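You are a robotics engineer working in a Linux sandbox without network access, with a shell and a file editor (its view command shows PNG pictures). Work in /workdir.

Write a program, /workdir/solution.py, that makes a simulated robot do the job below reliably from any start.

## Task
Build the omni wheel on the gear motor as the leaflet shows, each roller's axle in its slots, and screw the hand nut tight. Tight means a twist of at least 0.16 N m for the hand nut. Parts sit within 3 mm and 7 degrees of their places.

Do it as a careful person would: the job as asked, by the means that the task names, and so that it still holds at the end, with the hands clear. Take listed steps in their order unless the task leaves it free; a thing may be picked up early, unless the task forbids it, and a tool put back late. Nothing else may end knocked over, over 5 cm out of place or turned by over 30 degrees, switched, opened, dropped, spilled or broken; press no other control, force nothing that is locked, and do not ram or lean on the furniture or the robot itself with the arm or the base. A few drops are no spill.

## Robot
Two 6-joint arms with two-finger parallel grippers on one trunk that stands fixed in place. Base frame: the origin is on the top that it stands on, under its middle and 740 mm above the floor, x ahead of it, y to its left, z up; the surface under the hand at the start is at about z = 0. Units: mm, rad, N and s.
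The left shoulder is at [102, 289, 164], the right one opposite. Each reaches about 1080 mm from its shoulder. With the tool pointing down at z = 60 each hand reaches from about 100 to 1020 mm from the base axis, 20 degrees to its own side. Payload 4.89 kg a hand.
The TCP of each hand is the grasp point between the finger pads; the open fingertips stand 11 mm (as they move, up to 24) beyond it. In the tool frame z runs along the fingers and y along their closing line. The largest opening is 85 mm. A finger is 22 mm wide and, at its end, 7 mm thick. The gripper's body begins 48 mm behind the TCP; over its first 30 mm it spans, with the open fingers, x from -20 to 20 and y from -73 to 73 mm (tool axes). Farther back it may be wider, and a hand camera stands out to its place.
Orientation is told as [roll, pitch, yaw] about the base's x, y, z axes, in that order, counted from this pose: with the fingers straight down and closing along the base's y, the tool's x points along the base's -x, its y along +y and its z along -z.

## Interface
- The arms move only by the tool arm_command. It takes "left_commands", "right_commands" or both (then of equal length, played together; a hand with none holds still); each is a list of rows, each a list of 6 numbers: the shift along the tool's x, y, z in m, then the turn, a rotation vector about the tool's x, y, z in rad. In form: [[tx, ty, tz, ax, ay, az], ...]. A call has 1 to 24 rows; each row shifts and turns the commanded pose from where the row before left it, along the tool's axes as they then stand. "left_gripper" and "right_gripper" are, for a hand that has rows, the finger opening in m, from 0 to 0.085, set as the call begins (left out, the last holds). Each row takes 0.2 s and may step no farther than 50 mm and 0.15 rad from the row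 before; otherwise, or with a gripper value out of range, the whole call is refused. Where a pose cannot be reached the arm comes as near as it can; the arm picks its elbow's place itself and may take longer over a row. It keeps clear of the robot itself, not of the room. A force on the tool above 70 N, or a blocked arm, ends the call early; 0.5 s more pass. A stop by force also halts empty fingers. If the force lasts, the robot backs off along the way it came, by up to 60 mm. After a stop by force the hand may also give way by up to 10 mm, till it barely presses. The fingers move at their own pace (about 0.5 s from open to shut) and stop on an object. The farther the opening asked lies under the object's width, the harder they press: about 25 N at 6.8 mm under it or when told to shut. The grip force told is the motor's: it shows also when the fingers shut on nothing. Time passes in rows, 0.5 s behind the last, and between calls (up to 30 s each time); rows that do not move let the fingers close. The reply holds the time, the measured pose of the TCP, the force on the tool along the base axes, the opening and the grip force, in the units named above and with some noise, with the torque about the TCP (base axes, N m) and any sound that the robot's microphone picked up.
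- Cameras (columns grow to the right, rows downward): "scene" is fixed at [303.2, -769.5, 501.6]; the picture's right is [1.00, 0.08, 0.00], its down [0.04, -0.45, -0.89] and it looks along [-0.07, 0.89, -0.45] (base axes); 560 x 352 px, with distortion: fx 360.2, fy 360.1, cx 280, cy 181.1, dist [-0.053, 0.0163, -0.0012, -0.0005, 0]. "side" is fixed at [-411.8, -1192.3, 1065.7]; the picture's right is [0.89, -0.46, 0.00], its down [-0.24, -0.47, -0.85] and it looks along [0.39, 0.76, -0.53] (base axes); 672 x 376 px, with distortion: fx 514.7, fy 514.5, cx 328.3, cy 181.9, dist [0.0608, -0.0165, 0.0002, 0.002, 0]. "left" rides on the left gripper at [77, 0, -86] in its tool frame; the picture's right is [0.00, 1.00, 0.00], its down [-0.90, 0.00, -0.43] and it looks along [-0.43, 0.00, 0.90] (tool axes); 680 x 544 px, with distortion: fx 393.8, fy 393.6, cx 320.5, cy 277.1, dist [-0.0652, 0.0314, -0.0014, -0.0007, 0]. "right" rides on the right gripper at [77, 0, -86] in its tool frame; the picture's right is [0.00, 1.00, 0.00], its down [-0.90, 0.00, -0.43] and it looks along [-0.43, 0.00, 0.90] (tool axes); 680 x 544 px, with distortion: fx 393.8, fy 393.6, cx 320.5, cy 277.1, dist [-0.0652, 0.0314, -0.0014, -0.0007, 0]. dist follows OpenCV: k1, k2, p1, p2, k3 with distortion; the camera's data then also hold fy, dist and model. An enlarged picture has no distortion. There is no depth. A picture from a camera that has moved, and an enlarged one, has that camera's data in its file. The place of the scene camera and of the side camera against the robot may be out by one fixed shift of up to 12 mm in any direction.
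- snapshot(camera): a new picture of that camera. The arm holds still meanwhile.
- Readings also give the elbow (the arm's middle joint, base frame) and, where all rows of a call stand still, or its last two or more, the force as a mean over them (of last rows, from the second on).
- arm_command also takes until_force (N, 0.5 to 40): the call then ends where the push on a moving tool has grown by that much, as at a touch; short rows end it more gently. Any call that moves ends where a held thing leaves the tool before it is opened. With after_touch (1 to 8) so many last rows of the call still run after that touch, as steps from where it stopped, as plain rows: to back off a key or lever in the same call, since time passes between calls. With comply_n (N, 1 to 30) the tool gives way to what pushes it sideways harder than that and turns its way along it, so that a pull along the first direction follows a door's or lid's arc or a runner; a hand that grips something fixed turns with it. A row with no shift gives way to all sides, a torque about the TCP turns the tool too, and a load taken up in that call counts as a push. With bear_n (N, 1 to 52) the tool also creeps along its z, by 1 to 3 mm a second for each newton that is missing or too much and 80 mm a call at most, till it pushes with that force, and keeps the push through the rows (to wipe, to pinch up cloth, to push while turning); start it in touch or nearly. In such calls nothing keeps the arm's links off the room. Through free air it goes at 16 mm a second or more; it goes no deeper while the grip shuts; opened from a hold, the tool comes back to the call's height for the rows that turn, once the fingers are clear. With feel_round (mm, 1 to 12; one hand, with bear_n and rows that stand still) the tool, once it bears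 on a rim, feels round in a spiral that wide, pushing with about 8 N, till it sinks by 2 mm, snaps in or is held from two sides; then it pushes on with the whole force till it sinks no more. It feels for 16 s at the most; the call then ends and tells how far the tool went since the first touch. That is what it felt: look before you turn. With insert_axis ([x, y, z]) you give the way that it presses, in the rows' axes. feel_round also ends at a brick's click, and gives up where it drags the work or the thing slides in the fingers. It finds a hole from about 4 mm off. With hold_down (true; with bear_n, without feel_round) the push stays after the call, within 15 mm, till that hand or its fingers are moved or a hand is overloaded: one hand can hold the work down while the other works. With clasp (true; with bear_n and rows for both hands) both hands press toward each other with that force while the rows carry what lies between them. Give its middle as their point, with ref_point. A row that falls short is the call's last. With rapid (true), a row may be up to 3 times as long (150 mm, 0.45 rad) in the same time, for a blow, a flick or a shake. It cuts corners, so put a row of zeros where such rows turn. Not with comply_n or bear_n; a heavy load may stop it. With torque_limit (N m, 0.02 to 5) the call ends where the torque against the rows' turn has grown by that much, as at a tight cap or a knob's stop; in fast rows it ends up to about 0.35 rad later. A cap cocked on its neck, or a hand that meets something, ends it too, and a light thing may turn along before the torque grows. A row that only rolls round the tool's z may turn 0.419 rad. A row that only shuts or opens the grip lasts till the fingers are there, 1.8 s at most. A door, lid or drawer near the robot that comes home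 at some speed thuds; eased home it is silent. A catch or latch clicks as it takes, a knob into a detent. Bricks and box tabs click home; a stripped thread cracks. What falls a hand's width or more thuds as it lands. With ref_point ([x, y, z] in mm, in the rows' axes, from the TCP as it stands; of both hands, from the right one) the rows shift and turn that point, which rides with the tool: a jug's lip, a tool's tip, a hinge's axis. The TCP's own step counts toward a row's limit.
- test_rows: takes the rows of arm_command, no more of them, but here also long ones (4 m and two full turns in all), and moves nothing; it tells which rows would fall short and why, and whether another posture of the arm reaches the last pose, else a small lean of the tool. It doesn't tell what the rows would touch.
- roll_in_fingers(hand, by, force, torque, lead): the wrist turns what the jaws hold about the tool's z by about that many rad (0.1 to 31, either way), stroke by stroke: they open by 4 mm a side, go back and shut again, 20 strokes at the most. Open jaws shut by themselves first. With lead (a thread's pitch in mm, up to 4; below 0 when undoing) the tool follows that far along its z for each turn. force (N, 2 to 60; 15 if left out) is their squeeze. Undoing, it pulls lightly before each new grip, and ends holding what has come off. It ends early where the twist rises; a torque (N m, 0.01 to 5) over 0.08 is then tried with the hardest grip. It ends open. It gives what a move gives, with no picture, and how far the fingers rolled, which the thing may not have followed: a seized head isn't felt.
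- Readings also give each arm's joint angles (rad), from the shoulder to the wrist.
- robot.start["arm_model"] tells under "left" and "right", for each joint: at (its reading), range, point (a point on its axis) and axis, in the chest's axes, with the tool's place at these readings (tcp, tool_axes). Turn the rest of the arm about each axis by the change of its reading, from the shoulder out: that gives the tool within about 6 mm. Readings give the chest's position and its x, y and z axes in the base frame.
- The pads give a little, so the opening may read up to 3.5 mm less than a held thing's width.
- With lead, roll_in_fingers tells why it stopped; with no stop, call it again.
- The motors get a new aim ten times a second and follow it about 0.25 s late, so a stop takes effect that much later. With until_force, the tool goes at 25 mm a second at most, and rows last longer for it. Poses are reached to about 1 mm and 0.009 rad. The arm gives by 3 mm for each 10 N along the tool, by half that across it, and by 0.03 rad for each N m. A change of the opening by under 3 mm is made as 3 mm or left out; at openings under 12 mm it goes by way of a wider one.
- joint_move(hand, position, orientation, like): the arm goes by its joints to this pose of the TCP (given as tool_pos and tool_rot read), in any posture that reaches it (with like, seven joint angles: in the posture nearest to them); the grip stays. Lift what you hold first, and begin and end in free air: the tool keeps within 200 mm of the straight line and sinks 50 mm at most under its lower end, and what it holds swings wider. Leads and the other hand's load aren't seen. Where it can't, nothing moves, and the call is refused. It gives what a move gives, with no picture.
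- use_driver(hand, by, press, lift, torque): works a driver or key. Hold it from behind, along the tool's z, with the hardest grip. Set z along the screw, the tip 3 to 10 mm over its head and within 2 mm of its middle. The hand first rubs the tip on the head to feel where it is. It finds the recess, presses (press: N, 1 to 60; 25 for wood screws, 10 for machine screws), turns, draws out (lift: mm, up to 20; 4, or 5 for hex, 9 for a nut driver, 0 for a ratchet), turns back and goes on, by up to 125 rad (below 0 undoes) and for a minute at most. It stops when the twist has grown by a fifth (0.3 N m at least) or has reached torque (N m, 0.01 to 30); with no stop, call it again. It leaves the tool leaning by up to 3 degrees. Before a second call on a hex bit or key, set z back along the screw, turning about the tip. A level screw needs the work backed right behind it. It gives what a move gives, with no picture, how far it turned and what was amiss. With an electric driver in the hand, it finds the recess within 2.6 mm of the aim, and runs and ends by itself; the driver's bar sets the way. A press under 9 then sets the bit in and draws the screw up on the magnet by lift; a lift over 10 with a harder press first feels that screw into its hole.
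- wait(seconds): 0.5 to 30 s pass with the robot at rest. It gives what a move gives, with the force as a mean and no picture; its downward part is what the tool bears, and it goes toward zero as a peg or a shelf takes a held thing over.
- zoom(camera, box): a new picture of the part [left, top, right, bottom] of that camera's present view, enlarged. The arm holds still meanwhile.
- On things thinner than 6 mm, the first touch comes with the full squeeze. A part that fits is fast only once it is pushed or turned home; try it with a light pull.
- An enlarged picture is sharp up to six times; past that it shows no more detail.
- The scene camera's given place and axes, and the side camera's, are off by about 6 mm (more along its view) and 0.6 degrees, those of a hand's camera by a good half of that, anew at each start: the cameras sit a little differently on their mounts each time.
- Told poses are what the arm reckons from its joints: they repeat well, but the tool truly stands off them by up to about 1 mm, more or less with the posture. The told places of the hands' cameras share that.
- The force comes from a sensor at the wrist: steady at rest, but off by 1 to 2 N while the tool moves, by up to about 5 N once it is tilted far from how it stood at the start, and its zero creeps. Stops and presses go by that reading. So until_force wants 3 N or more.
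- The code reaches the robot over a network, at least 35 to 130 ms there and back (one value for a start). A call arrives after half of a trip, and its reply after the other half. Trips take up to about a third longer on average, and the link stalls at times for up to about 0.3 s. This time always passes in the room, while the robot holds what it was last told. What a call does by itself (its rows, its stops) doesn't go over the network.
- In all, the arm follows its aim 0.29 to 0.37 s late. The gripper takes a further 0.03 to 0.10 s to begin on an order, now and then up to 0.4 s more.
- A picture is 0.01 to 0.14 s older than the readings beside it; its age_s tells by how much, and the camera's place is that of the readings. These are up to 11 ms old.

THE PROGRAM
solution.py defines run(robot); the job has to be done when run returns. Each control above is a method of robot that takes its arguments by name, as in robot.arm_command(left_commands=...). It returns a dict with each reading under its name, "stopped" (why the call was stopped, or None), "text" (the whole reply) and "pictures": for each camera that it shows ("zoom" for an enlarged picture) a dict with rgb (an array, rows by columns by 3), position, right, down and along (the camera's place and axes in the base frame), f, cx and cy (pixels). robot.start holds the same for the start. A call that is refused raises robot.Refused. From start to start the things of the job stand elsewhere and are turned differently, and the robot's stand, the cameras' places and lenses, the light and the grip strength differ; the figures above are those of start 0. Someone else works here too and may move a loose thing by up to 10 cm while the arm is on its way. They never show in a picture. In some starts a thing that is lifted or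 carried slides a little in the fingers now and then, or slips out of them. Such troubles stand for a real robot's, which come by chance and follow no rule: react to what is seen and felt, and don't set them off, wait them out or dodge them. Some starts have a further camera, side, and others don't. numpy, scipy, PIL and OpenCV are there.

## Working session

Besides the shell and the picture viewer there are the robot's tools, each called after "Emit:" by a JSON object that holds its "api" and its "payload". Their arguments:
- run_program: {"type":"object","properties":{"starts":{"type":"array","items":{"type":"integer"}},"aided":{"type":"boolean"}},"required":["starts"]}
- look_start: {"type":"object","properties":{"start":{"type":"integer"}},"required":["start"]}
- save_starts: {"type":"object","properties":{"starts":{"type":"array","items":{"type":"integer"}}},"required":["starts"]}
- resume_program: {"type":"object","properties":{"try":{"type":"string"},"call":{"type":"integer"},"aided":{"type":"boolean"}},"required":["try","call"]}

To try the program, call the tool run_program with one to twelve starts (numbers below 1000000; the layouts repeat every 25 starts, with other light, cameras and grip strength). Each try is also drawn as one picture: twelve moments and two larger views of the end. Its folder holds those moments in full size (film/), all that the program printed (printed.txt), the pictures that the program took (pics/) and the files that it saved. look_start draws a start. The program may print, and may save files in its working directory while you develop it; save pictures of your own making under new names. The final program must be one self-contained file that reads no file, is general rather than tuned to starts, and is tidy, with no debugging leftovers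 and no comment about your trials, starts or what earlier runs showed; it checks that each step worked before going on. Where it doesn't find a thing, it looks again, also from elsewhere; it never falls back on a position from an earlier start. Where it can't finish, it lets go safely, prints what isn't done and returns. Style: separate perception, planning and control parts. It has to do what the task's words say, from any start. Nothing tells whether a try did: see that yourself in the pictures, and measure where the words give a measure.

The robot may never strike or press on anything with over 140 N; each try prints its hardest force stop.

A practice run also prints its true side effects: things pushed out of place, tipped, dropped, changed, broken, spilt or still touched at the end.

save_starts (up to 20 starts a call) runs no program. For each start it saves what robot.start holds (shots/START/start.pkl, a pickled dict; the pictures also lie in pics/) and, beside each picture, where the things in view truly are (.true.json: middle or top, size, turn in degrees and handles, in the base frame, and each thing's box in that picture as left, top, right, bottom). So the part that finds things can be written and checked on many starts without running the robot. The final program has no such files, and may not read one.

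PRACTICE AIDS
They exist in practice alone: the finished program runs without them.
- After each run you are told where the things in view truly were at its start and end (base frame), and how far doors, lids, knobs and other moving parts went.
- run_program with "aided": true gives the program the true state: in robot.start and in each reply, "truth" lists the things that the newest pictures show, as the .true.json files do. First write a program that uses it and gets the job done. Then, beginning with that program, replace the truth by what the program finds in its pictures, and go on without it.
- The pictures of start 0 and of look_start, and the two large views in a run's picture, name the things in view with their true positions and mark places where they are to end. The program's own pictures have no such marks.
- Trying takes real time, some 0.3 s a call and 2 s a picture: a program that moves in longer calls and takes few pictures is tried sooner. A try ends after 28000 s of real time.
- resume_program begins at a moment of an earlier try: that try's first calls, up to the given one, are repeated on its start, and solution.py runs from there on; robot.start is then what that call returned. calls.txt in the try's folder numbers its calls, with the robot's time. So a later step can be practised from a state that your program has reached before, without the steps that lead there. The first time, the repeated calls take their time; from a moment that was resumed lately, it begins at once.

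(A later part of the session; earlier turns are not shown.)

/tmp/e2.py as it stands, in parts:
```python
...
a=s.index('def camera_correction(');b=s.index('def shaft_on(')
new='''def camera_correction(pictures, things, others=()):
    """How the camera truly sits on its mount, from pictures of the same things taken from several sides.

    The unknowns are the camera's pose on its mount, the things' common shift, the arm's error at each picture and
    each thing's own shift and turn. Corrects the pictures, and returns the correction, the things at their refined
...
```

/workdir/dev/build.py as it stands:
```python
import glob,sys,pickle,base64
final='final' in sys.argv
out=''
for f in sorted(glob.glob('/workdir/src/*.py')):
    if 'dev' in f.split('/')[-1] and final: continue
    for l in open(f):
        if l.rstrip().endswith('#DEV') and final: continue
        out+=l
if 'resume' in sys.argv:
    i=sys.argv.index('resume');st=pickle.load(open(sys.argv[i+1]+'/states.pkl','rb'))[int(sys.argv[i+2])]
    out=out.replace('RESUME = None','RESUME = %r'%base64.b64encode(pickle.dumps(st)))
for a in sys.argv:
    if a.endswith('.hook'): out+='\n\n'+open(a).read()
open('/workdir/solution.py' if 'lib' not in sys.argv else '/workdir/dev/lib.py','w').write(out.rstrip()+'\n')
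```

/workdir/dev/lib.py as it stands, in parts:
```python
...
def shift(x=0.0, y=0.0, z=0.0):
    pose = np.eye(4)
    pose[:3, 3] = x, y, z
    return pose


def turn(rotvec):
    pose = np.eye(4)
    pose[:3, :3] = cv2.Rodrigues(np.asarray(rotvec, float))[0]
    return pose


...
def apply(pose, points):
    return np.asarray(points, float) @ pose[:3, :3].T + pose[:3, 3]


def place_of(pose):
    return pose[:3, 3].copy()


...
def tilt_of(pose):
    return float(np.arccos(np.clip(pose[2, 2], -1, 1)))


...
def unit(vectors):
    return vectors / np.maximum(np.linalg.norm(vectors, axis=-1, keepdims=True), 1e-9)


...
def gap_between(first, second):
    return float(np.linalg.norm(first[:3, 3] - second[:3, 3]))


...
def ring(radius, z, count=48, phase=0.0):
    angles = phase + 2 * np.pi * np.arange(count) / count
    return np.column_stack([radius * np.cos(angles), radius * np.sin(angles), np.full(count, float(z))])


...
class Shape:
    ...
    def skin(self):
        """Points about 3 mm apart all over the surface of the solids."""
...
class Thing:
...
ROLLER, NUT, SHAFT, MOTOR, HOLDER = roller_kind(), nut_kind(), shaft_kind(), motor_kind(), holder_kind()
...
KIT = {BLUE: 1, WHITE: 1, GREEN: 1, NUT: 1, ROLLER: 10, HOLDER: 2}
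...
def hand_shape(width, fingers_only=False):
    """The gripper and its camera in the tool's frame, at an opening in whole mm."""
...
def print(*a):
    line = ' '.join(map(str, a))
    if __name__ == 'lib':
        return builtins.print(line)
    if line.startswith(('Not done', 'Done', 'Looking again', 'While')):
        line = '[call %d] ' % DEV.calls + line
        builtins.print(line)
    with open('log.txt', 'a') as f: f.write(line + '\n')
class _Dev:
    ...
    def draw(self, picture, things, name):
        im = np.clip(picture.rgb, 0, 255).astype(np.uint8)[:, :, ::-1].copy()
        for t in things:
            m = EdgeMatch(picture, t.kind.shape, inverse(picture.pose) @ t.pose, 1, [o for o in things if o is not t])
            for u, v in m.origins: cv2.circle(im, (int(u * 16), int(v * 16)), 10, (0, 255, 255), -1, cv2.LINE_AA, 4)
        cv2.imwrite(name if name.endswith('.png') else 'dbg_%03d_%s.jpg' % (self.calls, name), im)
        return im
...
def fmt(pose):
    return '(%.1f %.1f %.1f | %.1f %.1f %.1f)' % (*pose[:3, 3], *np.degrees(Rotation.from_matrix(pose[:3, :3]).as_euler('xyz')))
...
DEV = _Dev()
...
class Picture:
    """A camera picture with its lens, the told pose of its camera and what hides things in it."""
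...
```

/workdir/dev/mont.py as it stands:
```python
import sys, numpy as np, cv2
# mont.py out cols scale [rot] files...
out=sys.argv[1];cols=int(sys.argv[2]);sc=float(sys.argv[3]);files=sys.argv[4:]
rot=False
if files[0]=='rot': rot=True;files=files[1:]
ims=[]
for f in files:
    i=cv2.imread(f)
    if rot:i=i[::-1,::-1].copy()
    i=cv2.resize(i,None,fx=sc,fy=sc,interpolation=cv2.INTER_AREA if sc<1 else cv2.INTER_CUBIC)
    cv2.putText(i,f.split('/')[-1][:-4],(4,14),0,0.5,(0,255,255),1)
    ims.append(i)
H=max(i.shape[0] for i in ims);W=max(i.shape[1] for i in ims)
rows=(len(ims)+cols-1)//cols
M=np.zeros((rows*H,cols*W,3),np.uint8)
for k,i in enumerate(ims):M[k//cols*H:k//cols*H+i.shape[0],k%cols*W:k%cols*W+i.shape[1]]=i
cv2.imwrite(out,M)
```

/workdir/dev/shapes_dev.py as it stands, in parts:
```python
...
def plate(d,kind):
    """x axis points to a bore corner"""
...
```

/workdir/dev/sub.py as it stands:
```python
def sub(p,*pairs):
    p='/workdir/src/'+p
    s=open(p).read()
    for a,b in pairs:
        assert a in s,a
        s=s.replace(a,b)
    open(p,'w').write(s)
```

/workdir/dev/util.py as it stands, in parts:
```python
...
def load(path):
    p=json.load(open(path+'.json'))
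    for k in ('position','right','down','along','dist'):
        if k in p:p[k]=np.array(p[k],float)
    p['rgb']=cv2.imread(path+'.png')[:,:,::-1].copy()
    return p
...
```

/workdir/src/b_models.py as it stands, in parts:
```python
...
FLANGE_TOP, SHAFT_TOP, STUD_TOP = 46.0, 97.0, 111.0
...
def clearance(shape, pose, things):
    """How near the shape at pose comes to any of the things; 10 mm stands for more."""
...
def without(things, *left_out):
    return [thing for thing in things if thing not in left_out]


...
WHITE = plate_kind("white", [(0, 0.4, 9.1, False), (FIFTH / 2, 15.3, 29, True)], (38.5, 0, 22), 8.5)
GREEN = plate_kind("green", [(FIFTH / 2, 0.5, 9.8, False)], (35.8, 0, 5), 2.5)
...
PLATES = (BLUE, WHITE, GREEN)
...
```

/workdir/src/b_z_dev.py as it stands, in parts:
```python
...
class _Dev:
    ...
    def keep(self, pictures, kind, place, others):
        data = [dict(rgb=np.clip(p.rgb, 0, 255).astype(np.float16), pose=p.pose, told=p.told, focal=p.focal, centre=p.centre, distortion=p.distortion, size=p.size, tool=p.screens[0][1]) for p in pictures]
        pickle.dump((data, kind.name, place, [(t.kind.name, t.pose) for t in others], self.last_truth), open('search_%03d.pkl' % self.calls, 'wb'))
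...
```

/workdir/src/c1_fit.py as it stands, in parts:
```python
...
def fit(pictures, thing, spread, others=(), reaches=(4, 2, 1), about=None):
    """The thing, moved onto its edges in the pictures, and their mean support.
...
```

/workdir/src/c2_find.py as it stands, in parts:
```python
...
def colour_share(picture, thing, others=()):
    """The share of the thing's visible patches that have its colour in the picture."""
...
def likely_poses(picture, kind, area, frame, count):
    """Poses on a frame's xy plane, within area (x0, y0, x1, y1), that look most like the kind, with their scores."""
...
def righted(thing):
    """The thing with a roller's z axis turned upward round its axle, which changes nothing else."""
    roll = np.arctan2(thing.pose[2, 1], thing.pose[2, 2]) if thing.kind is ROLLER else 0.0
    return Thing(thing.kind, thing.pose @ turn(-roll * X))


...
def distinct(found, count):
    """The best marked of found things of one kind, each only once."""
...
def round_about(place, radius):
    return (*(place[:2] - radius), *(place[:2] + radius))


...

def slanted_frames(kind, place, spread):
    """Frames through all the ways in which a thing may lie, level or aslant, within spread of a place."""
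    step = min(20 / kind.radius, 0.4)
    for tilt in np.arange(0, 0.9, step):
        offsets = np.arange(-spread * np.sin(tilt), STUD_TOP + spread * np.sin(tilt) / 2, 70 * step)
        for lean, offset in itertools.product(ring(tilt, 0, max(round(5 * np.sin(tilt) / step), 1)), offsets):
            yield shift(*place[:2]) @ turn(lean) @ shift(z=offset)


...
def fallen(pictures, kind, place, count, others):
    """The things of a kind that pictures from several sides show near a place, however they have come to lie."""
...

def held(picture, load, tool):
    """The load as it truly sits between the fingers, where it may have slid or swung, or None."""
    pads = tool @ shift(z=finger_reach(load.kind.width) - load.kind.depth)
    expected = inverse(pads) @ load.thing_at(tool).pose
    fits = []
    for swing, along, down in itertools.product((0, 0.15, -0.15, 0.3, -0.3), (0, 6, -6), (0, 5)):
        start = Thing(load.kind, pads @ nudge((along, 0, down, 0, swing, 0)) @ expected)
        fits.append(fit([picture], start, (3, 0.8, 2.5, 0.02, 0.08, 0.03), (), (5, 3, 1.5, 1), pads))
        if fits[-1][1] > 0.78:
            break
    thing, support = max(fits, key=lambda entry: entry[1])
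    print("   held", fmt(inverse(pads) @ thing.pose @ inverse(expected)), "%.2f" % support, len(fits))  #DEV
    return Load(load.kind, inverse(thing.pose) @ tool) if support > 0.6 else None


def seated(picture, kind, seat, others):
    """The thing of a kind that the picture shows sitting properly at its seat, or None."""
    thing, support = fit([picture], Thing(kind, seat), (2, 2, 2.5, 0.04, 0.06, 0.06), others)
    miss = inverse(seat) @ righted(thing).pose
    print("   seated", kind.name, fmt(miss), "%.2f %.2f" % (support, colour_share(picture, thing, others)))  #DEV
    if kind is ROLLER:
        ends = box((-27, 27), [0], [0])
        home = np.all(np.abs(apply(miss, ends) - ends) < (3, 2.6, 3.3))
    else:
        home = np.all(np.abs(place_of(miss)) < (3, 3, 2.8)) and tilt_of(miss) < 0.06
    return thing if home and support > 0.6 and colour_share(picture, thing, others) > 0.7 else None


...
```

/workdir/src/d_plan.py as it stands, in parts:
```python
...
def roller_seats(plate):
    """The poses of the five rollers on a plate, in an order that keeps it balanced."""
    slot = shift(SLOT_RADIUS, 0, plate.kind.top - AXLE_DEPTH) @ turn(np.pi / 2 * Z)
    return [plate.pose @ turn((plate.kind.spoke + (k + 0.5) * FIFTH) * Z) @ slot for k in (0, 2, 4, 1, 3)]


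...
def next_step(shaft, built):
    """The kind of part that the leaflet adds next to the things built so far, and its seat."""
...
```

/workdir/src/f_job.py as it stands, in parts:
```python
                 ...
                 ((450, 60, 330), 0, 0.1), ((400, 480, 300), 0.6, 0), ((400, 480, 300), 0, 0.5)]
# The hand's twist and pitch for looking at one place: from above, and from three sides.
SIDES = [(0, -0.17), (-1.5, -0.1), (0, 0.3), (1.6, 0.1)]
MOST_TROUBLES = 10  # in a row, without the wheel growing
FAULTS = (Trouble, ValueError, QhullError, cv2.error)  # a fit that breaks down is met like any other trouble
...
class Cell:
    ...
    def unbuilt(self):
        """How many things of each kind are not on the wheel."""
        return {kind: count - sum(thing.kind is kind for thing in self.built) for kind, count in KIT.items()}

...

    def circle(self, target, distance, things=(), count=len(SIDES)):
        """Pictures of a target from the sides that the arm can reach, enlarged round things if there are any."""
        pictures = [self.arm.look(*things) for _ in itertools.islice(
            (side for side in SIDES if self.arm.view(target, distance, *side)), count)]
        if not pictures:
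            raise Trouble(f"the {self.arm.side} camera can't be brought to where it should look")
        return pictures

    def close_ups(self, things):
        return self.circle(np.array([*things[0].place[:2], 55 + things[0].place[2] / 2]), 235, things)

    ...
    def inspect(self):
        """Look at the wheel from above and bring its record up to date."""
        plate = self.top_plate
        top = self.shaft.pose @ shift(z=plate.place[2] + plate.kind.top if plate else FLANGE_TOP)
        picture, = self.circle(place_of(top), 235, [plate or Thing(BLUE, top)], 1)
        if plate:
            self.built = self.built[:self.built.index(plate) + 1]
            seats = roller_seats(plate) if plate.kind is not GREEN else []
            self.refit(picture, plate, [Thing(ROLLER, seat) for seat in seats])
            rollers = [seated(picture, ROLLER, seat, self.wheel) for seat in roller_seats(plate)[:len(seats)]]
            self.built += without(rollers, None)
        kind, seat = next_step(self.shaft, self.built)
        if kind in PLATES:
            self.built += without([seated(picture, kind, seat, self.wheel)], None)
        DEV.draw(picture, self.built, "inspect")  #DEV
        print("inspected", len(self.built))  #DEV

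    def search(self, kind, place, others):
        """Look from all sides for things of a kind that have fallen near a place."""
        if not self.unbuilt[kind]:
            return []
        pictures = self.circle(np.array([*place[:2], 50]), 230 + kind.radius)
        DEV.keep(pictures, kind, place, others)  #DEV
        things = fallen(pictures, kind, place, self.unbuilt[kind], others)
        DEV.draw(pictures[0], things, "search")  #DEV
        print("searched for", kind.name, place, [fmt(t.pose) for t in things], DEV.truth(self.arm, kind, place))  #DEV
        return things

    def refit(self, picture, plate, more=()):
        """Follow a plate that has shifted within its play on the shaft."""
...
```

View /workdir/v/m.png

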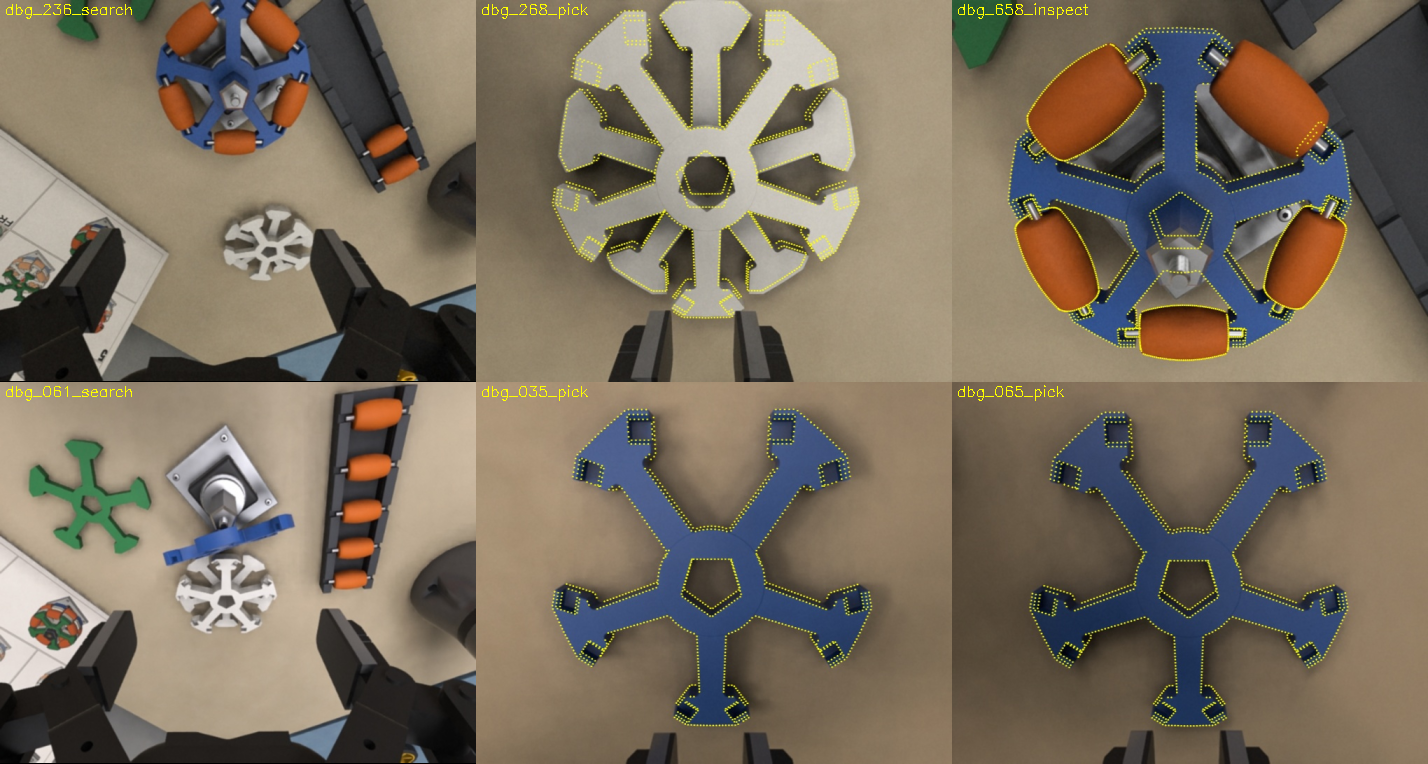

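```bash
cd /workdir && grep "^   plate" runs/023_start12/log.txt | tail -21 | cut -c10-60 | awk '{printf "%s/%s/%s/%s ", $3,$5,$6,$8}'; echo; cat > dev/t_fall.py <<'EOF'
import sys,glob,time,pickle,builtins;sys.path.insert(0,'/workdir/dev')
import lib
from lib import *
kinds={k.name:k for k in (*KIT,MOTOR,SHAFT)}
def get(f):
    data,name,place,others,truth=pickle.load(open(f,'rb'))
    ps=[]
    for d in data:
        p=Picture.__new__(Picture);p.__dict__.update(d);p.rgb=d['rgb'].astype(np.float32);p.screens=[(hand_shape(85,True),d['tool'])];ps.append(p)
    return ps,kinds[name],place,[Thing(kinds[n],q) for n,q in others],truth
if __name__=='__main__':
    quiet='-v' not in sys.argv
    if quiet: lib.print=lambda *a:None
    for f in [a for a in sys.argv[1:] if a[0]!='-']:
        ps,kind,place,others,truth=get(f)
        t0=time.time();T=fallen(ps,kind,place,1 if kind is not ROLLER else 3,others)
        word=kind.name.split()[0]
        tr=[(t['centre'],t['tilt']) for t in truth or [] if word in t['name'] and 'holder' not in t['name'] and kind is not ROLLER]
        builtins.print(f[5:],kind.name,len(ps),[fmt(t.pose) for t in T],tr,'%.0fs'%(time.time()-t0))
        for k,p in enumerate(ps): DEV.draw(p,T,f'v/f{k}.png')
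EOF
sed -i 's/for tilt in np.arange(0, 0.9, step):/for tilt in np.arange(0, 1.45, step):/' src/c2_find.py && python3 dev/build.py lib && python3 dev/t_fall.py -v runs/023_start20/search_061.pkl | cut -c1-150 | tail -22; python3 dev/mont.py v/m.png 4 0.55 v/f?.png
```

```text
45.8/-0.0/0.1/0.93 45.6/-0.0/0.0/0.96 45.6/-0.0/0.1/0.92 45.4/-0.0/0.1/0.92 45.4/-0.0/0.1/0.92 45.3/-0.0/0.1/0.92 45.4/-0.0/0.2/0.92 45.3/0.0/0.1/0.93 45.2/-0.0/0.1/0.92 45.5/-0.0/0.1/0.92 45.3/-0.0/0.2/0.92 45.3/-0.0/0.1/0.93 45.3/-0.0/0.2/0.92 45.6/-0.0/0.1/0.92 45.4/-0.0/0.1/0.92 45.3/-0.0/0.2/0.93 45.3/-0.0/0.2/0.92 45.4/-0.1/0.1/0.93 45.5/-0.1/0.1/0.93 46.0/-0.1/-0.0/0.93 46.9/-0.3/-0.3/0.87 
   guess (293.5 107.5 38.9 | -32.8 35.0 27.8) (290.8 108.4 48.2 | -38.3 36.1 27.5) 0.23 0.93 -5.7
   guess (274.8 116.2 84.4 | -42.4 50.5 17.7) (277.6 115.7 77.9 | -45.9 46.1 15.5) 0.23 0.46 9.4
   guess (285.6 113.0 62.8 | -32.8 35.0 27.8) (290.1 109.3 56.1 | -39.4 36.4 26.5) 0.26 0.80 -4.0
   guess (294.2 118.5 59.4 | 9.9 -45.6 48.6) (293.0 118.4 56.1 | 7.0 -39.9 48.2) 0.18 0.51 -11.9
   guess (287.9 108.9 87.7 | -42.4 50.5 17.7) (286.9 109.7 88.9 | -45.4 46.9 16.9) 0.25 0.55 10.0
   guess (288.8 110.6 64.4 | -35.4 32.3 23.0) (289.4 110.0 54.7 | -33.6 34.2 20.6) 0.22 0.77 -5.9
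   guess (295.9 125.1 66.3 | 23.1 -41.5 29.5) (293.8 123.4 67.2 | 20.8 -40.2 32.7) 0.18 0.60 -17.6
   guess (295.7 125.7 94.3 | 26.8 -39.5 23.8) (296.2 125.5 98.7 | 25.4 -41.5 23.7) 0.14 0.53 -8.1
   guess (287.1 108.9 66.7 | -10.4 45.5 34.0) (289.5 108.3 62.4 | -18.1 46.5 28.6) 0.18 0.71 -2.7
   guess (291.6 128.5 64.7 | 55.8 -33.2 20.4) (292.2 129.0 64.3 | 53.5 -34.4 22.2) 0.18 0.64 -17.0
023_start20/search_061.pkl blue plate 4 [] [([290.0, 115.0, 63.0], 59)] 127s
```

View /workdir/v/m.png

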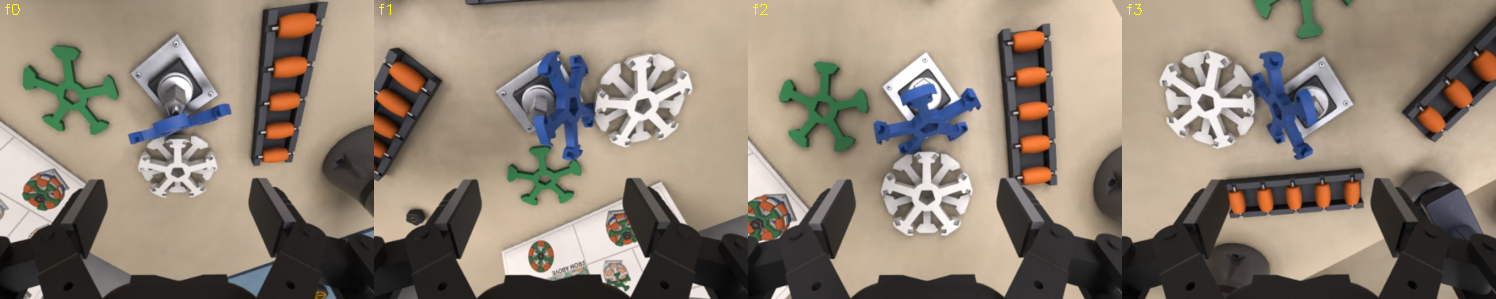

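```bash
cd /workdir && cat > /tmp/edit3.py <<'EOF'
import sys; sys.path.insert(0,'/workdir/dev')
from sub import sub
s=open('/workdir/src/c2_find.py').read()
a=s.index('def slanted_frames');b=s.index('def held(')
s=s[:a]+'''def slanted_frames(kind, middle, eye, spread):
    """Frames that more or less face the eye, through all depths at which a thing may lie near middle."""
    step = min(20 / kind.radius, 0.4)
    for tilt in np.arange(0, 0.6, step):
        for lean in ring(tilt, 0, max(round(5 * tilt / step), 1)):
            frame = shift(*middle) @ turn(np.cross(Z, unit(eye - middle))) @ turn(lean)
            half = middle[2] + spread * np.sin(tilt_of(frame))
            yield from (frame @ shift(z=offset) for offset in np.arange(-half, half, 70 * step))


def slanted_guesses(picture, kind, middle, others):
    """The likeliest poses of things of a kind that the picture shows near middle, level or aslant."""
    spread = 55 + kind.radius
    scored = [entry for frame in slanted_frames(kind, middle, place_of(picture.pose), spread)
              for entry in likely_poses(picture, kind, round_about(np.zeros(2), spread), frame, 6)]
    guesses = []
    for pose, _ in sorted(scored, key=lambda entry: -entry[1]):
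        if (len(guesses) < 10 and -10 < apply(pose, kind.shape.skin[::9])[:, 2].min() < STUD_TOP
                and sum(gap_between(pose, other.pose) < 30 for other in guesses) < 3
                and colour_share(picture, Thing(kind, pose), others) > 0.6
                and colour_share(picture, Thing(kind, pose), without_kind(others, kind)) > 0.6):
            guesses.append(Thing(kind, pose))
    return guesses


def fallen(pictures, kind, middle, others):
    """The things of a kind that pictures from several sides show near middle, however they have come to lie."""
    found = []
    for picture in pictures:
        for guess in slanted_guesses(picture, kind, middle, others):
            thing, _ = fit([picture], guess, (4, 4, 10, 0.15, 0.15, 0.1), others, (6, 4, 2.5))
            thing, support = fit(pictures, thing, (6, 6, 10, 0.15, 0.15, 0.1), others, (10, 7, 4, 2.5, 1.5, 1))
            colour = np.mean([colour_share(each, thing, others) for each in pictures])
            print("   guess", fmt(guess.pose), fmt(thing.pose), "%.2f %.2f %.1f" % (support, colour, clearance(kind.shape, thing.pose, others)))  #DEV
            if support > 0.45 and colour > 0.7 and clearance(kind.shape, thing.pose, others) > -4:
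                found.append((righted(thing), support))
        if found or kind is ROLLER:
            break
    return distinct(found, KIT[kind])


'''+s[b:]
s=s.replace('''
                and colour_share(picture, Thing(kind, pose), without_kind(others, kind)) > 0.6):''','''):''')
open('/workdir/src/c2_find.py','w').write(s)
sub('f_job.py',
('''# The hand's twist and pitch for looking at one place: from above, and from three sides.
SIDES = [(0, -0.17), (-1.5, -0.1), (0, 0.3), (1.6, 0.1)]
''','''# The hand's twist and pitch for looking at one place: from about above, and from all round.
ABOVE = [(0, -0.17), (-1.5, -0.1), (0, 0.3), (1.6, 0.1)]
ALL_ROUND = [(0, -0.17), (-1.6, 0.4), (0, 0.4), (1.6, 0.4), (0, -0.8)]
'''),
('def circle(self, target, distance, things=(), count=len(SIDES)):','def circle(self, target, distance, sides, things=(), count=None):'),
('for side in SIDES if','for side in sides if'),
('/ 2]), 235, things)','/ 2]), 235, ABOVE, things)'),
('235, [plate or','235, ABOVE, [plate or'),
('''        pictures = self.circle(np.array([*place[:2], 50]), 230 + kind.radius)
        DEV.keep(pictures, kind, place, others)  #DEV
        things = fallen(pictures, kind, place, self.unbuilt[kind], others)
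''','''        middle = np.array([*place[:2], 55])
        pictures = self.circle(middle, 250 + kind.radius, ALL_ROUND)
        DEV.keep(pictures, kind, middle, others)  #DEV
        things = fallen(pictures, kind, middle, others)
'''))
EOF
python3 /tmp/edit3.py; sed -i 's/T=fallen(ps,kind,place,1 if kind is not ROLLER else 3,others)/T=fallen(ps,kind,np.array([*place[:2],55]),others)/' dev/t_fall.py; python3 dev/build.py lib; (python3 dev/t_fall.py runs/023_start2[01]/search_0[6]*.pkl runs/023_start21/search_[245]*.pkl > /tmp/a.txt &  python3 dev/t_fall.py runs/023_start2[34]/search_[0235]*.pkl > /tmp/b.txt; wait); cut -c1-190 /tmp/a.txt /tmp/b.txt
cat runs/02[13]_*/log.txt runs/018_*/log.txt | grep "seated roller" | python3 -c "
import sys,re,numpy as np
v=np.array([[float(x) for x in re.findall(r'-?[\d.]+',l)] for l in sys.stdin]);v=v[v[:,7]>0.7];v=v[v[:,6]>0.5]
print(len(v));print(np.percentile(v,[0,0.5,5,50,95,99.5,100],axis=0).round(2))"
```

```text
023_start20/search_061.pkl blue plate 4 [] [([290.0, 115.0, 63.0], 59)] 29s
023_start21/search_061.pkl blue plate 4 ['(312.4 76.0 24.5 | -13.5 -7.3 68.6)'] [([309.0, 73.0, 32.0], 15)] 13s
023_start21/search_285.pkl white plate 4 ['(391.0 107.6 -0.5 | -0.0 -0.2 5.6)'] [([387.0, 109.0, 15.0], 0)] 29s
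023_start21/search_297.pkl roller 4 [] [] 4s
023_start21/search_476.pkl green plate 4 ['(271.6 -20.0 88.9 | -0.3 -0.0 17.3)'] [([267.0, -21.0, 94.0], 0)] 17s
023_start21/search_488.pkl roller 4 ['(236.2 -69.0 85.4 | -0.0 -2.2 143.2)'] [] 5s
023_start21/search_534.pkl green plate 4 ['(376.4 174.7 -0.2 | 0.1 -0.0 -0.5)'] [([372.0, 175.0, 5.0], 0)] 13s
023_start23/search_061.pkl blue plate 4 ['(273.7 -21.9 92.1 | 21.3 -7.8 66.1)'] [([276.0, -27.0, 99.0], 23)] 12s
023_start23/search_282.pkl white plate 4 ['(335.2 78.9 35.2 | -20.4 25.6 28.0)'] [([337.0, 86.0, 48.0], 32)] 46s
023_start23/search_294.pkl roller 4 [] [] 6s
023_start23/search_362.pkl white plate 4 ['(405.0 158.4 -1.0 | -0.1 0.1 0.0)'] [([404.0, 159.0, 15.0], 0)] 27s
023_start23/search_374.pkl roller 4 [] [] 4s
023_start23/search_570.pkl green plate 4 ['(358.0 -146.5 -0.9 | -0.1 -0.0 45.0)'] [([359.0, -149.0, 5.0], 0)] 13s
023_start24/search_091.pkl blue plate 4 ['(255.0 33.9 24.6 | -20.8 -3.5 30.8)'] [([256.0, 34.0, 33.0], 21)] 10s
023_start24/search_335.pkl white plate 4 ['(361.0 118.8 -1.4 | 0.0 -0.2 47.0)'] [([360.0, 119.0, 15.0], 0)] 21s
023_start24/search_347.pkl roller 4 [] [] 4s
023_start24/search_532.pkl green plate 4 ['(288.0 -136.9 47.0 | 31.8 -30.1 29.3)'] [([289.0, -142.0, 49.0], 43)] 13s
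023_start24/search_581.pkl green plate 4 ['(404.4 158.3 -1.2 | -0.2 0.1 -0.1)'] [([403.0, 156.0, 5.0], 0)] 12s
805
[[-2.3  -2.   -2.1  -0.4  -1.8  -1.8   0.54  0.93]
 [-2.   -1.9  -1.8  -0.4  -1.2  -0.8   0.67  1.  ]
 [-1.   -1.2  -1.5  -0.2  -0.9  -0.5   0.74  1.  ]
 [ 0.1   0.1  -0.8   0.    0.    0.    0.84  1.  ]
 [ 1.7   0.7  -0.1   0.1   0.9   0.4   0.93  1.  ]
 [ 1.9   0.9   1.79  0.3   1.2   1.    0.97  1.  ]
 [ 2.1   1.    3.4   0.5   1.6   2.5   0.99  1.  ]]
```

```bash
cd /workdir && cat > /tmp/edit4.py <<'EOF'
import sys; sys.path.insert(0,'/workdir/dev')
from sub import sub
s=open('/workdir/src/f_job.py').read()
a=s.index('        if plate:\n            self.built = self.built[:');b=s.index('        DEV.draw(picture, self.built, "inspect")')
s=s[:a]+'''        kind, seat = next_step(self.shaft, self.built)
        new_plate = seated(picture, kind, seat, self.wheel) if kind in PLATES else None
        if new_plate:
            self.built.append(new_plate)
        elif plate and plate.kind is not GREEN:
            self.built = self.built[:self.built.index(plate) + 1]
            self.refit(picture, plate, [Thing(ROLLER, slot) for slot in roller_seats(plate)])
            self.built += without([seated(picture, ROLLER, slot, self.wheel) for slot in roller_seats(plate)], None)
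'''+s[b:]
open('/workdir/src/f_job.py','w').write(s)
sub('c2_find.py',('(3, 2.6, 3.3)','(3.2, 2.8, 3.8)'))
EOF
python3 /tmp/edit4.py; cp dev/drop.hook dev/drop_mix.hook; cat >> dev/drop_mix.hook <<'EOF'
def DROP_PLAN(rng):
    if abs(DEV.job.cell.shaft.place[1] - 80) < 10 and abs(next(t for t in DEV.job.cell.loose if t.kind is WHITE).place[0] - 361) < 6:
        return {k: rng.uniform(5, 110) for k in (0, 6, 12)}
    return {int(rng.integers(1, 6)): rng.uniform(55, 100), int(rng.integers(7, 12)): rng.uniform(55, 100), 13: rng.uniform(5, 90)}
EOF
python3 dev/build.py dev/drop_mix.hook
```

```text
(no output)
```

Emit:
{"api": "run_program", "payload": {"starts": [20,2,3,7,14,16], "aided": true}}

```text
start 20: the program ran to its end; ended at 1132 s after 608 calls; force stops 0; side effects: none; picture: runs/024_start20/film.png
truly, at the start (base frame, mm): blue spoke plate middle [506.0, 337.0, 7.0], turned -34.0 degrees; roller middle [201.0, 288.0, 20.0], turned -120.0 degrees; roller middle [175.0, 243.0, 20.0], turned -120.0 degrees; roller middle [150.0, 198.0, 20.0], turned -120.0 degrees; roller middle [124.0, 152.0, 20.0], turned -120.0 degrees; roller middle [98.0, 107.0, 20.0], turned -120.0 degrees; white spoke plate middle [361.0, 207.0, 15.0], turned -56.0 degrees; roller middle [138.0, -64.0, 20.0], turned -75.0 degrees; roller middle [152.0, -114.0, 20.0], turned -75.0 degrees; roller middle [165.0, -164.0, 20.0], turned -75.0 degrees; roller middle [179.0, -214.0, 20.0], turned -75.0 degrees; roller middle [193.0, -266.0, 20.0], turned -75.0 degrees; green spoke plate middle [413.0, -8.0, 5.0], turned -62.0 degrees; hand nut middle [344.0, -309.0, 10.0], turned 36.0 degrees; leaflet middle [645.0, -20.0, 133.0], turned -89.0 degrees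; roller holder middle [165.0, -165.0, 11.0], turned -75.0 degrees
truly, at the end (base frame, mm): blue spoke plate middle [268.0, 77.0, 53.0], turned 54.0 degrees; roller middle [271.0, 139.0, 85.0], turned 89.0 degrees; roller middle [234.0, 128.0, 56.0], turned -54.0 degrees; roller middle [213.0, 62.0, 56.0], turned -161.0 degrees; roller middle [306.0, 127.0, 56.0], turned -126.0 degrees; roller middle [327.0, 61.0, 56.0], turned 162.0 degrees; white spoke plate middle [270.0, 80.0, 75.0], turned -19.0 degrees; roller middle [270.0, 19.0, 56.0], turned -90.0 degrees; roller middle [234.0, 33.0, 85.0], turned 53.0 degrees; roller middle [327.0, 98.0, 85.0], turned 17.0 degrees; roller middle [214.0, 99.0, 85.0], turned -19.0 degrees; roller middle [305.0, 31.0, 85.0], turned -54.0 degrees; green spoke plate middle [273.0, 79.0, 94.0], turned -19.0 degrees; hand nut middle [270.0, 80.0, 109.0], turned -141.0 degrees
[call 42] While testing: drop blue plate d=108 (328.4 163.5 148.0 | 0.1 -0.2 -8.3)
[call 44] Looking again: the blue plate slipped out of the fingers.
[call 86] Looking again: the blue plate lay against the wheel.
[call 263] While testing: drop white plate d=18 (278.8 92.2 137.1 | -0.1 0.3 14.7)
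[call 265] Looking again: the white plate slipped out of the fingers.
[call 338] Looking again: the white plate lay against the wheel.
[call 556] While testing: drop green plate d=10 (270.7 79.5 148.3 | -0.1 -0.2 18.4)
[call 558] Looking again: the green plate slipped out of the fingers.
[call 607] Done: the wheel is built and its hand nut is tight.

start 2: the program ran to its end; ended at 1071 s after 602 calls; force stops 0; side effects: none; picture: runs/024_start2/film.png
truly, at the start (base frame, mm): blue spoke plate middle [443.0, 483.0, 7.0], turned -127.0 degrees; roller middle [249.0, 385.0, 20.0], turned -95.0 degrees; roller middle [245.0, 333.0, 20.0], turned -95.0 degrees; roller middle [241.0, 281.0, 20.0], turned -95.0 degrees; roller middle [236.0, 229.0, 20.0], turned -95.0 degrees; roller middle [232.0, 177.0, 20.0], turned -95.0 degrees; white spoke plate middle [392.0, 230.0, 15.0], turned 171.0 degrees; roller middle [144.0, 28.0, 20.0], turned -85.0 degrees; roller middle [149.0, -24.0, 20.0], turned -85.0 degrees; roller middle [154.0, -76.0, 20.0], turned -85.0 degrees; roller middle [158.0, -127.0, 20.0], turned -85.0 degrees; roller middle [164.0, -181.0, 20.0], turned -85.0 degrees; green spoke plate middle [320.0, -209.0, 5.0], turned 159.0 degrees; hand nut middle [175.0, -270.0, 10.0], turned -167.0 degrees; leaflet middle [627.0, 94.0, 133.0], turned -87.0 degrees
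truly, at the end (base frame, mm): blue spoke plate middle [270.0, 83.0, 53.0], turned -90.0 degrees; roller middle [327.0, 99.0, 85.0], turned -161.0 degrees; roller middle [236.0, 31.0, 85.0], turned 55.0 degrees; roller middle [270.0, 19.0, 56.0], turned -89.0 degrees; roller middle [213.0, 98.0, 85.0], turned 163.0 degrees; roller middle [305.0, 128.0, 56.0], turned 55.0 degrees; white spoke plate middle [270.0, 80.0, 75.0], turned -161.0 degrees; roller middle [213.0, 62.0, 56.0], turned 18.0 degrees; roller middle [326.0, 61.0, 56.0], turned -18.0 degrees; roller middle [235.0, 128.0, 56.0], turned -54.0 degrees; roller middle [268.0, 140.0, 85.0], turned -89.0 degrees; roller middle [305.0, 32.0, 85.0], turned -53.0 degrees; green spoke plate middle [267.0, 79.0, 94.0], turned -161.0 degrees; hand nut middle [270.0, 80.0, 109.0], turned 75.0 degrees
[call 129] While testing: drop roller d=74 (299.5 138.3 159.1 | 6.6 4.3 38.8)
[call 131] Looking again: the roller slipped out of the fingers.
[call 284] While testing: drop roller d=65 (246.1 129.6 159.4 | -2.6 -3.3 94.1)
[call 286] Looking again: the roller slipped out of the fingers.
[call 430] Looking again: the fingers met something at the green plate.
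[call 487] While testing: drop hand nut d=64 (268.1 25.0 144.2 | 1.7 -0.7 57.0)
[call 489] Looking again: the hand nut slipped out of the fingers.
[call 531] Looking again: the hand nut lay against the wheel.
[call 601] Done: the wheel is built and its hand nut is tight.

start 3: the program ran to its end; ended at 994 s after 550 calls; force stops 0; side effects: none; picture: runs/024_start3/film.png
truly, at the start (base frame, mm): blue spoke plate middle [442.0, 476.0, 7.0], turned 76.0 degrees; roller middle [131.0, 291.0, 20.0], turned -94.0 degrees; roller middle [127.0, 239.0, 20.0], turned -94.0 degrees; roller middle [123.0, 187.0, 20.0], turned -94.0 degrees; roller middle [120.0, 135.0, 20.0], turned -94.0 degrees; roller middle [116.0, 83.0, 20.0], turned -94.0 degrees; white spoke plate middle [406.0, 188.0, 15.0], turned 25.0 degrees; roller middle [270.0, -27.0, 20.0], turned -94.0 degrees; roller middle [267.0, -79.0, 20.0], turned -94.0 degrees; roller middle [263.0, -131.0, 20.0], turned -94.0 degrees; roller middle [260.0, -183.0, 20.0], turned -94.0 degrees; roller middle [256.0, -236.0, 20.0], turned -94.0 degrees; green spoke plate middle [420.0, -189.0, 5.0], turned 1.0 degrees; hand nut middle [21.0, -147.0, 10.0], turned 46.0 degrees; leaflet middle [632.0, 35.0, 133.0], turned -93.0 degrees; roller holder middle [263.0, -132.0, 11.0], turned -94.0 degrees
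truly, at the end (base frame, mm): blue spoke plate middle [267.0, 81.0, 53.0], turned -17.0 degrees; roller middle [327.0, 98.0, 85.0], turned -162.0 degrees; roller middle [236.0, 31.0, 85.0], turned 54.0 degrees; roller middle [214.0, 62.0, 56.0], turned -161.0 degrees; roller middle [306.0, 128.0, 56.0], turned -125.0 degrees; roller middle [235.0, 128.0, 56.0], turned -53.0 degrees; white spoke plate middle [270.0, 80.0, 75.0], turned 54.0 degrees; roller middle [327.0, 61.0, 56.0], turned -17.0 degrees; roller middle [272.0, 20.0, 56.0], turned 91.0 degrees; roller middle [269.0, 140.0, 85.0], turned -90.0 degrees; roller middle [213.0, 98.0, 85.0], turned 163.0 degrees; roller middle [305.0, 32.0, 85.0], turned -54.0 degrees; green spoke plate middle [272.0, 83.0, 94.0], turned 55.0 degrees; hand nut middle [270.0, 80.0, 109.0], turned -68.0 degrees
[call 56] Looking again: the fingers didn't close on the blue plate.
[call 204] While testing: drop roller d=70 (206.7 72.2 159.3 | -12.6 1.0 113.4)
[call 206] Looking again: the roller slipped out of the fingers.
[call 363] While testing: drop roller d=79 (257.8 5.2 158.9 | -8.4 -3.5 47.5)
[call 365] Looking again: the roller slipped out of the fingers.
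[call 477] While testing: drop hand nut d=12 (270.7 79.2 144.5 | -0.2 -0.1 71.7)
[call 479] Looking again: the hand nut slipped out of the fingers.
[call 549] Done: the wheel is built and its hand nut is tight.

start 7: the program ran to its end; ended at 1001 s after 558 calls; force stops 0; side effects: none; picture: runs/024_start7/film.png
truly, at the start (base frame, mm): blue spoke plate middle [473.0, 430.0, 7.0], turned -2.0 degrees; roller middle [176.0, 339.0, 20.0], turned -104.0 degrees; roller middle [164.0, 288.0, 20.0], turned -104.0 degrees; roller middle [152.0, 238.0, 20.0], turned -104.0 degrees; roller middle [139.0, 187.0, 20.0], turned -104.0 degrees; roller middle [127.0, 137.0, 20.0], turned -104.0 degrees; white spoke plate middle [352.0, 241.0, 15.0], turned -94.0 degrees; roller middle [105.0, -21.0, 20.0], turned -59.0 degrees; roller middle [132.0, -65.0, 20.0], turned -59.0 degrees; roller middle [159.0, -109.0, 20.0], turned -59.0 degrees; roller middle [186.0, -154.0, 20.0], turned -59.0 degrees; roller middle [214.0, -200.0, 20.0], turned -59.0 degrees; green spoke plate middle [388.0, -73.0, 5.0], turned -93.0 degrees; hand nut middle [314.0, -336.0, 10.0], turned -170.0 degrees; leaflet middle [641.0, -56.0, 133.0], turned -92.0 degrees; roller holder middle [159.0, -110.0, 11.0], turned -59.0 degrees
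truly, at the end (base frame, mm): blue spoke plate middle [267.0, 81.0, 53.0], turned -16.0 degrees; roller middle [326.0, 100.0, 85.0], turned 20.0 degrees; roller middle [268.0, 139.0, 85.0], turned -88.0 degrees; roller middle [272.0, 20.0, 56.0], turned -88.0 degrees; roller middle [307.0, 32.0, 85.0], turned 128.0 degrees; roller middle [328.0, 63.0, 56.0], turned -16.0 degrees; white spoke plate middle [270.0, 80.0, 75.0], turned -88.0 degrees; roller middle [233.0, 126.0, 56.0], turned -52.0 degrees; roller middle [304.0, 129.0, 56.0], turned -124.0 degrees; roller middle [214.0, 59.0, 56.0], turned 20.0 degrees; roller middle [237.0, 30.0, 85.0], turned 56.0 degrees; roller middle [213.0, 96.0, 85.0], turned -16.0 degrees; green spoke plate middle [270.0, 77.0, 94.0], turned -88.0 degrees; hand nut middle [270.0, 80.0, 109.0], turned 148.0 degrees
[call 107] While testing: drop roller d=77 (222.2 137.5 159.0 | -5.7 2.0 54.4)
[call 109] Looking again: the roller slipped out of the fingers.
[call 347] While testing: drop roller d=96 (312.5 163.3 158.3 | 4.5 0.9 40.0)
[call 349] Looking again: the roller slipped out of the fingers.
[call 440] While testing: drop hand nut d=26 (277.5 67.3 143.5 | 0.0 0.0 67.3)
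[call 442] Looking again: the hand nut slipped out of the fingers.
[call 485] Looking again: the hand nut has to be taken anew to go to its place.
[call 557] Done: the wheel is built and its hand nut is tight.

start 14: the program ran to its end; ended at 1056 s after 604 calls; force stops 0; side effects: none; picture: runs/024_start14/film.png
truly, at the start (base frame, mm): blue spoke plate middle [366.0, 424.0, 7.0], turned -95.0 degrees; roller middle [184.0, 406.0, 20.0], turned -86.0 degrees; roller middle [188.0, 354.0, 20.0], turned -86.0 degrees; roller middle [192.0, 302.0, 20.0], turned -86.0 degrees; roller middle [196.0, 250.0, 20.0], turned -86.0 degrees; roller middle [199.0, 198.0, 20.0], turned -86.0 degrees; white spoke plate middle [401.0, 159.0, 15.0], turned -35.0 degrees; roller middle [150.0, -48.0, 20.0], turned -87.0 degrees; roller middle [153.0, -100.0, 20.0], turned -87.0 degrees; roller middle [155.0, -152.0, 20.0], turned -87.0 degrees; roller middle [158.0, -204.0, 20.0], turned -87.0 degrees; roller middle [160.0, -257.0, 20.0], turned -87.0 degrees; green spoke plate middle [449.0, -263.0, 5.0], turned 111.0 degrees; hand nut middle [188.0, 30.0, 10.0], turned 128.0 degrees; leaflet middle [646.0, 136.0, 133.0], turned -89.0 degrees
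truly, at the end (base frame, mm): blue spoke plate middle [270.0, 83.0, 53.0], turned -90.0 degrees; roller middle [306.0, 31.0, 85.0], turned -55.0 degrees; roller middle [213.0, 99.0, 85.0], turned 161.0 degrees; roller middle [271.0, 20.0, 56.0], turned -90.0 degrees; roller middle [327.0, 60.0, 56.0], turned -18.0 degrees; roller middle [306.0, 128.0, 56.0], turned -126.0 degrees; white spoke plate middle [270.0, 80.0, 75.0], turned -19.0 degrees; roller middle [213.0, 61.0, 56.0], turned 18.0 degrees; roller middle [236.0, 129.0, 56.0], turned 126.0 degrees; roller middle [271.0, 140.0, 85.0], turned -91.0 degrees; roller middle [234.0, 31.0, 85.0], turned 54.0 degrees; roller middle [328.0, 97.0, 85.0], turned 18.0 degrees; green spoke plate middle [272.0, 83.0, 94.0], turned 53.0 degrees; hand nut middle [270.0, 80.0, 109.0], turned -69.0 degrees
[call 40] Looking again: the fingers didn't close on the blue plate.
[call 91] While testing: drop roller d=71 (285.4 142.8 158.6 | -5.6 0.7 -28.3)
[call 93] Looking again: the roller slipped out of the fingers.
[call 295] While testing: drop roller d=66 (236.7 132.7 159.0 | 1.4 -4.2 37.0)
[call 297] Looking again: the roller slipped out of the fingers.
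[call 481] While testing: drop hand nut d=31 (241.2 70.6 144.6 | 6.3 -2.8 -113.5)
[call 483] Looking again: the hand nut slipped out of the fingers.
[call 528] Looking again: the hand nut lay against the wheel.
[call 603] Done: the wheel is built and its hand nut is tight.

start 16: the program ran to its end; ended at 1295 s after 759 calls; force stops 0; side effects: none; picture: runs/024_start16/film.png
truly, at the start (base frame, mm): blue spoke plate middle [350.0, 424.0, 7.0], turned -28.0 degrees; roller middle [185.0, 287.0, 20.0], turned -98.0 degrees; roller middle [178.0, 236.0, 20.0], turned -98.0 degrees; roller middle [171.0, 184.0, 20.0], turned -98.0 degrees; roller middle [164.0, 133.0, 20.0], turned -98.0 degrees; roller middle [157.0, 81.0, 20.0], turned -98.0 degrees; white spoke plate middle [419.0, 167.0, 15.0], turned 13.0 degrees; roller middle [235.0, -90.0, 20.0], turned -90.0 degrees; roller middle [235.0, -142.0, 20.0], turned -90.0 degrees; roller middle [235.0, -194.0, 20.0], turned -90.0 degrees; roller middle [235.0, -246.0, 20.0], turned -90.0 degrees; roller middle [235.0, -300.0, 20.0], turned -90.0 degrees; green spoke plate middle [395.0, -100.0, 5.0], turned -49.0 degrees; hand nut middle [140.0, -289.0, 10.0], turned -123.0 degrees; leaflet middle [638.0, 136.0, 133.0], turned -92.0 degrees
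truly, at the end (base frame, mm): blue spoke plate middle [268.0, 27.0, 53.0], turned 58.0 degrees; roller middle [437.0, 402.0, 14.0], turned 89.0 degrees; roller middle [332.0, 326.0, 14.0], turned 89.0 degrees; roller middle [232.0, 76.0, 56.0], turned -50.0 degrees; roller middle [435.0, 310.0, 14.0], turned 91.0 degrees; roller middle [347.0, 477.0, 14.0], turned 88.0 degrees; white spoke plate middle [419.0, 167.0, 15.0], turned 13.0 degrees; roller middle [214.0, 8.0, 56.0], turned 22.0 degrees; roller middle [278.0, -21.0, 31.0], turned -21.0 degrees; roller middle [376.0, -275.0, 14.0], turned -90.0 degrees; roller middle [242.0, 416.0, 14.0], turned 89.0 degrees; roller middle [235.0, -295.0, 20.0], turned -90.0 degrees; green spoke plate middle [395.0, -100.0, 5.0], turned -49.0 degrees; hand nut middle [140.0, -289.0, 10.0], turned -123.0 degrees
[call 134] While testing: drop roller d=58 (250.8 -19.1 159.0 | -7.4 -2.0 20.8)
[call 136] Looking again: the roller slipped out of the fingers.
[call 229] Looking again: the roller doesn't go into its slots.
[call 286] Looking again: neither hand can get at the roller.
[call 365] Looking again: the roller doesn't go into its slots.
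[call 411] Looking again: neither hand can get at the roller.
[call 488] Looking again: the roller doesn't go into its slots.
[call 533] Looking again: neither hand can get at the roller.
[call 608] Looking again: the roller doesn't go into its slots.
[call 655] Looking again: neither hand can get at the roller.
[call 698] Looking again: the roller lay against the wheel.
[call 748] Looking again: the roller lay against the wheel.
[call 748] Not done, as too much went wrong. Still to be fitted: white plate (1), green plate (1), hand nut (1), roller (9).
```

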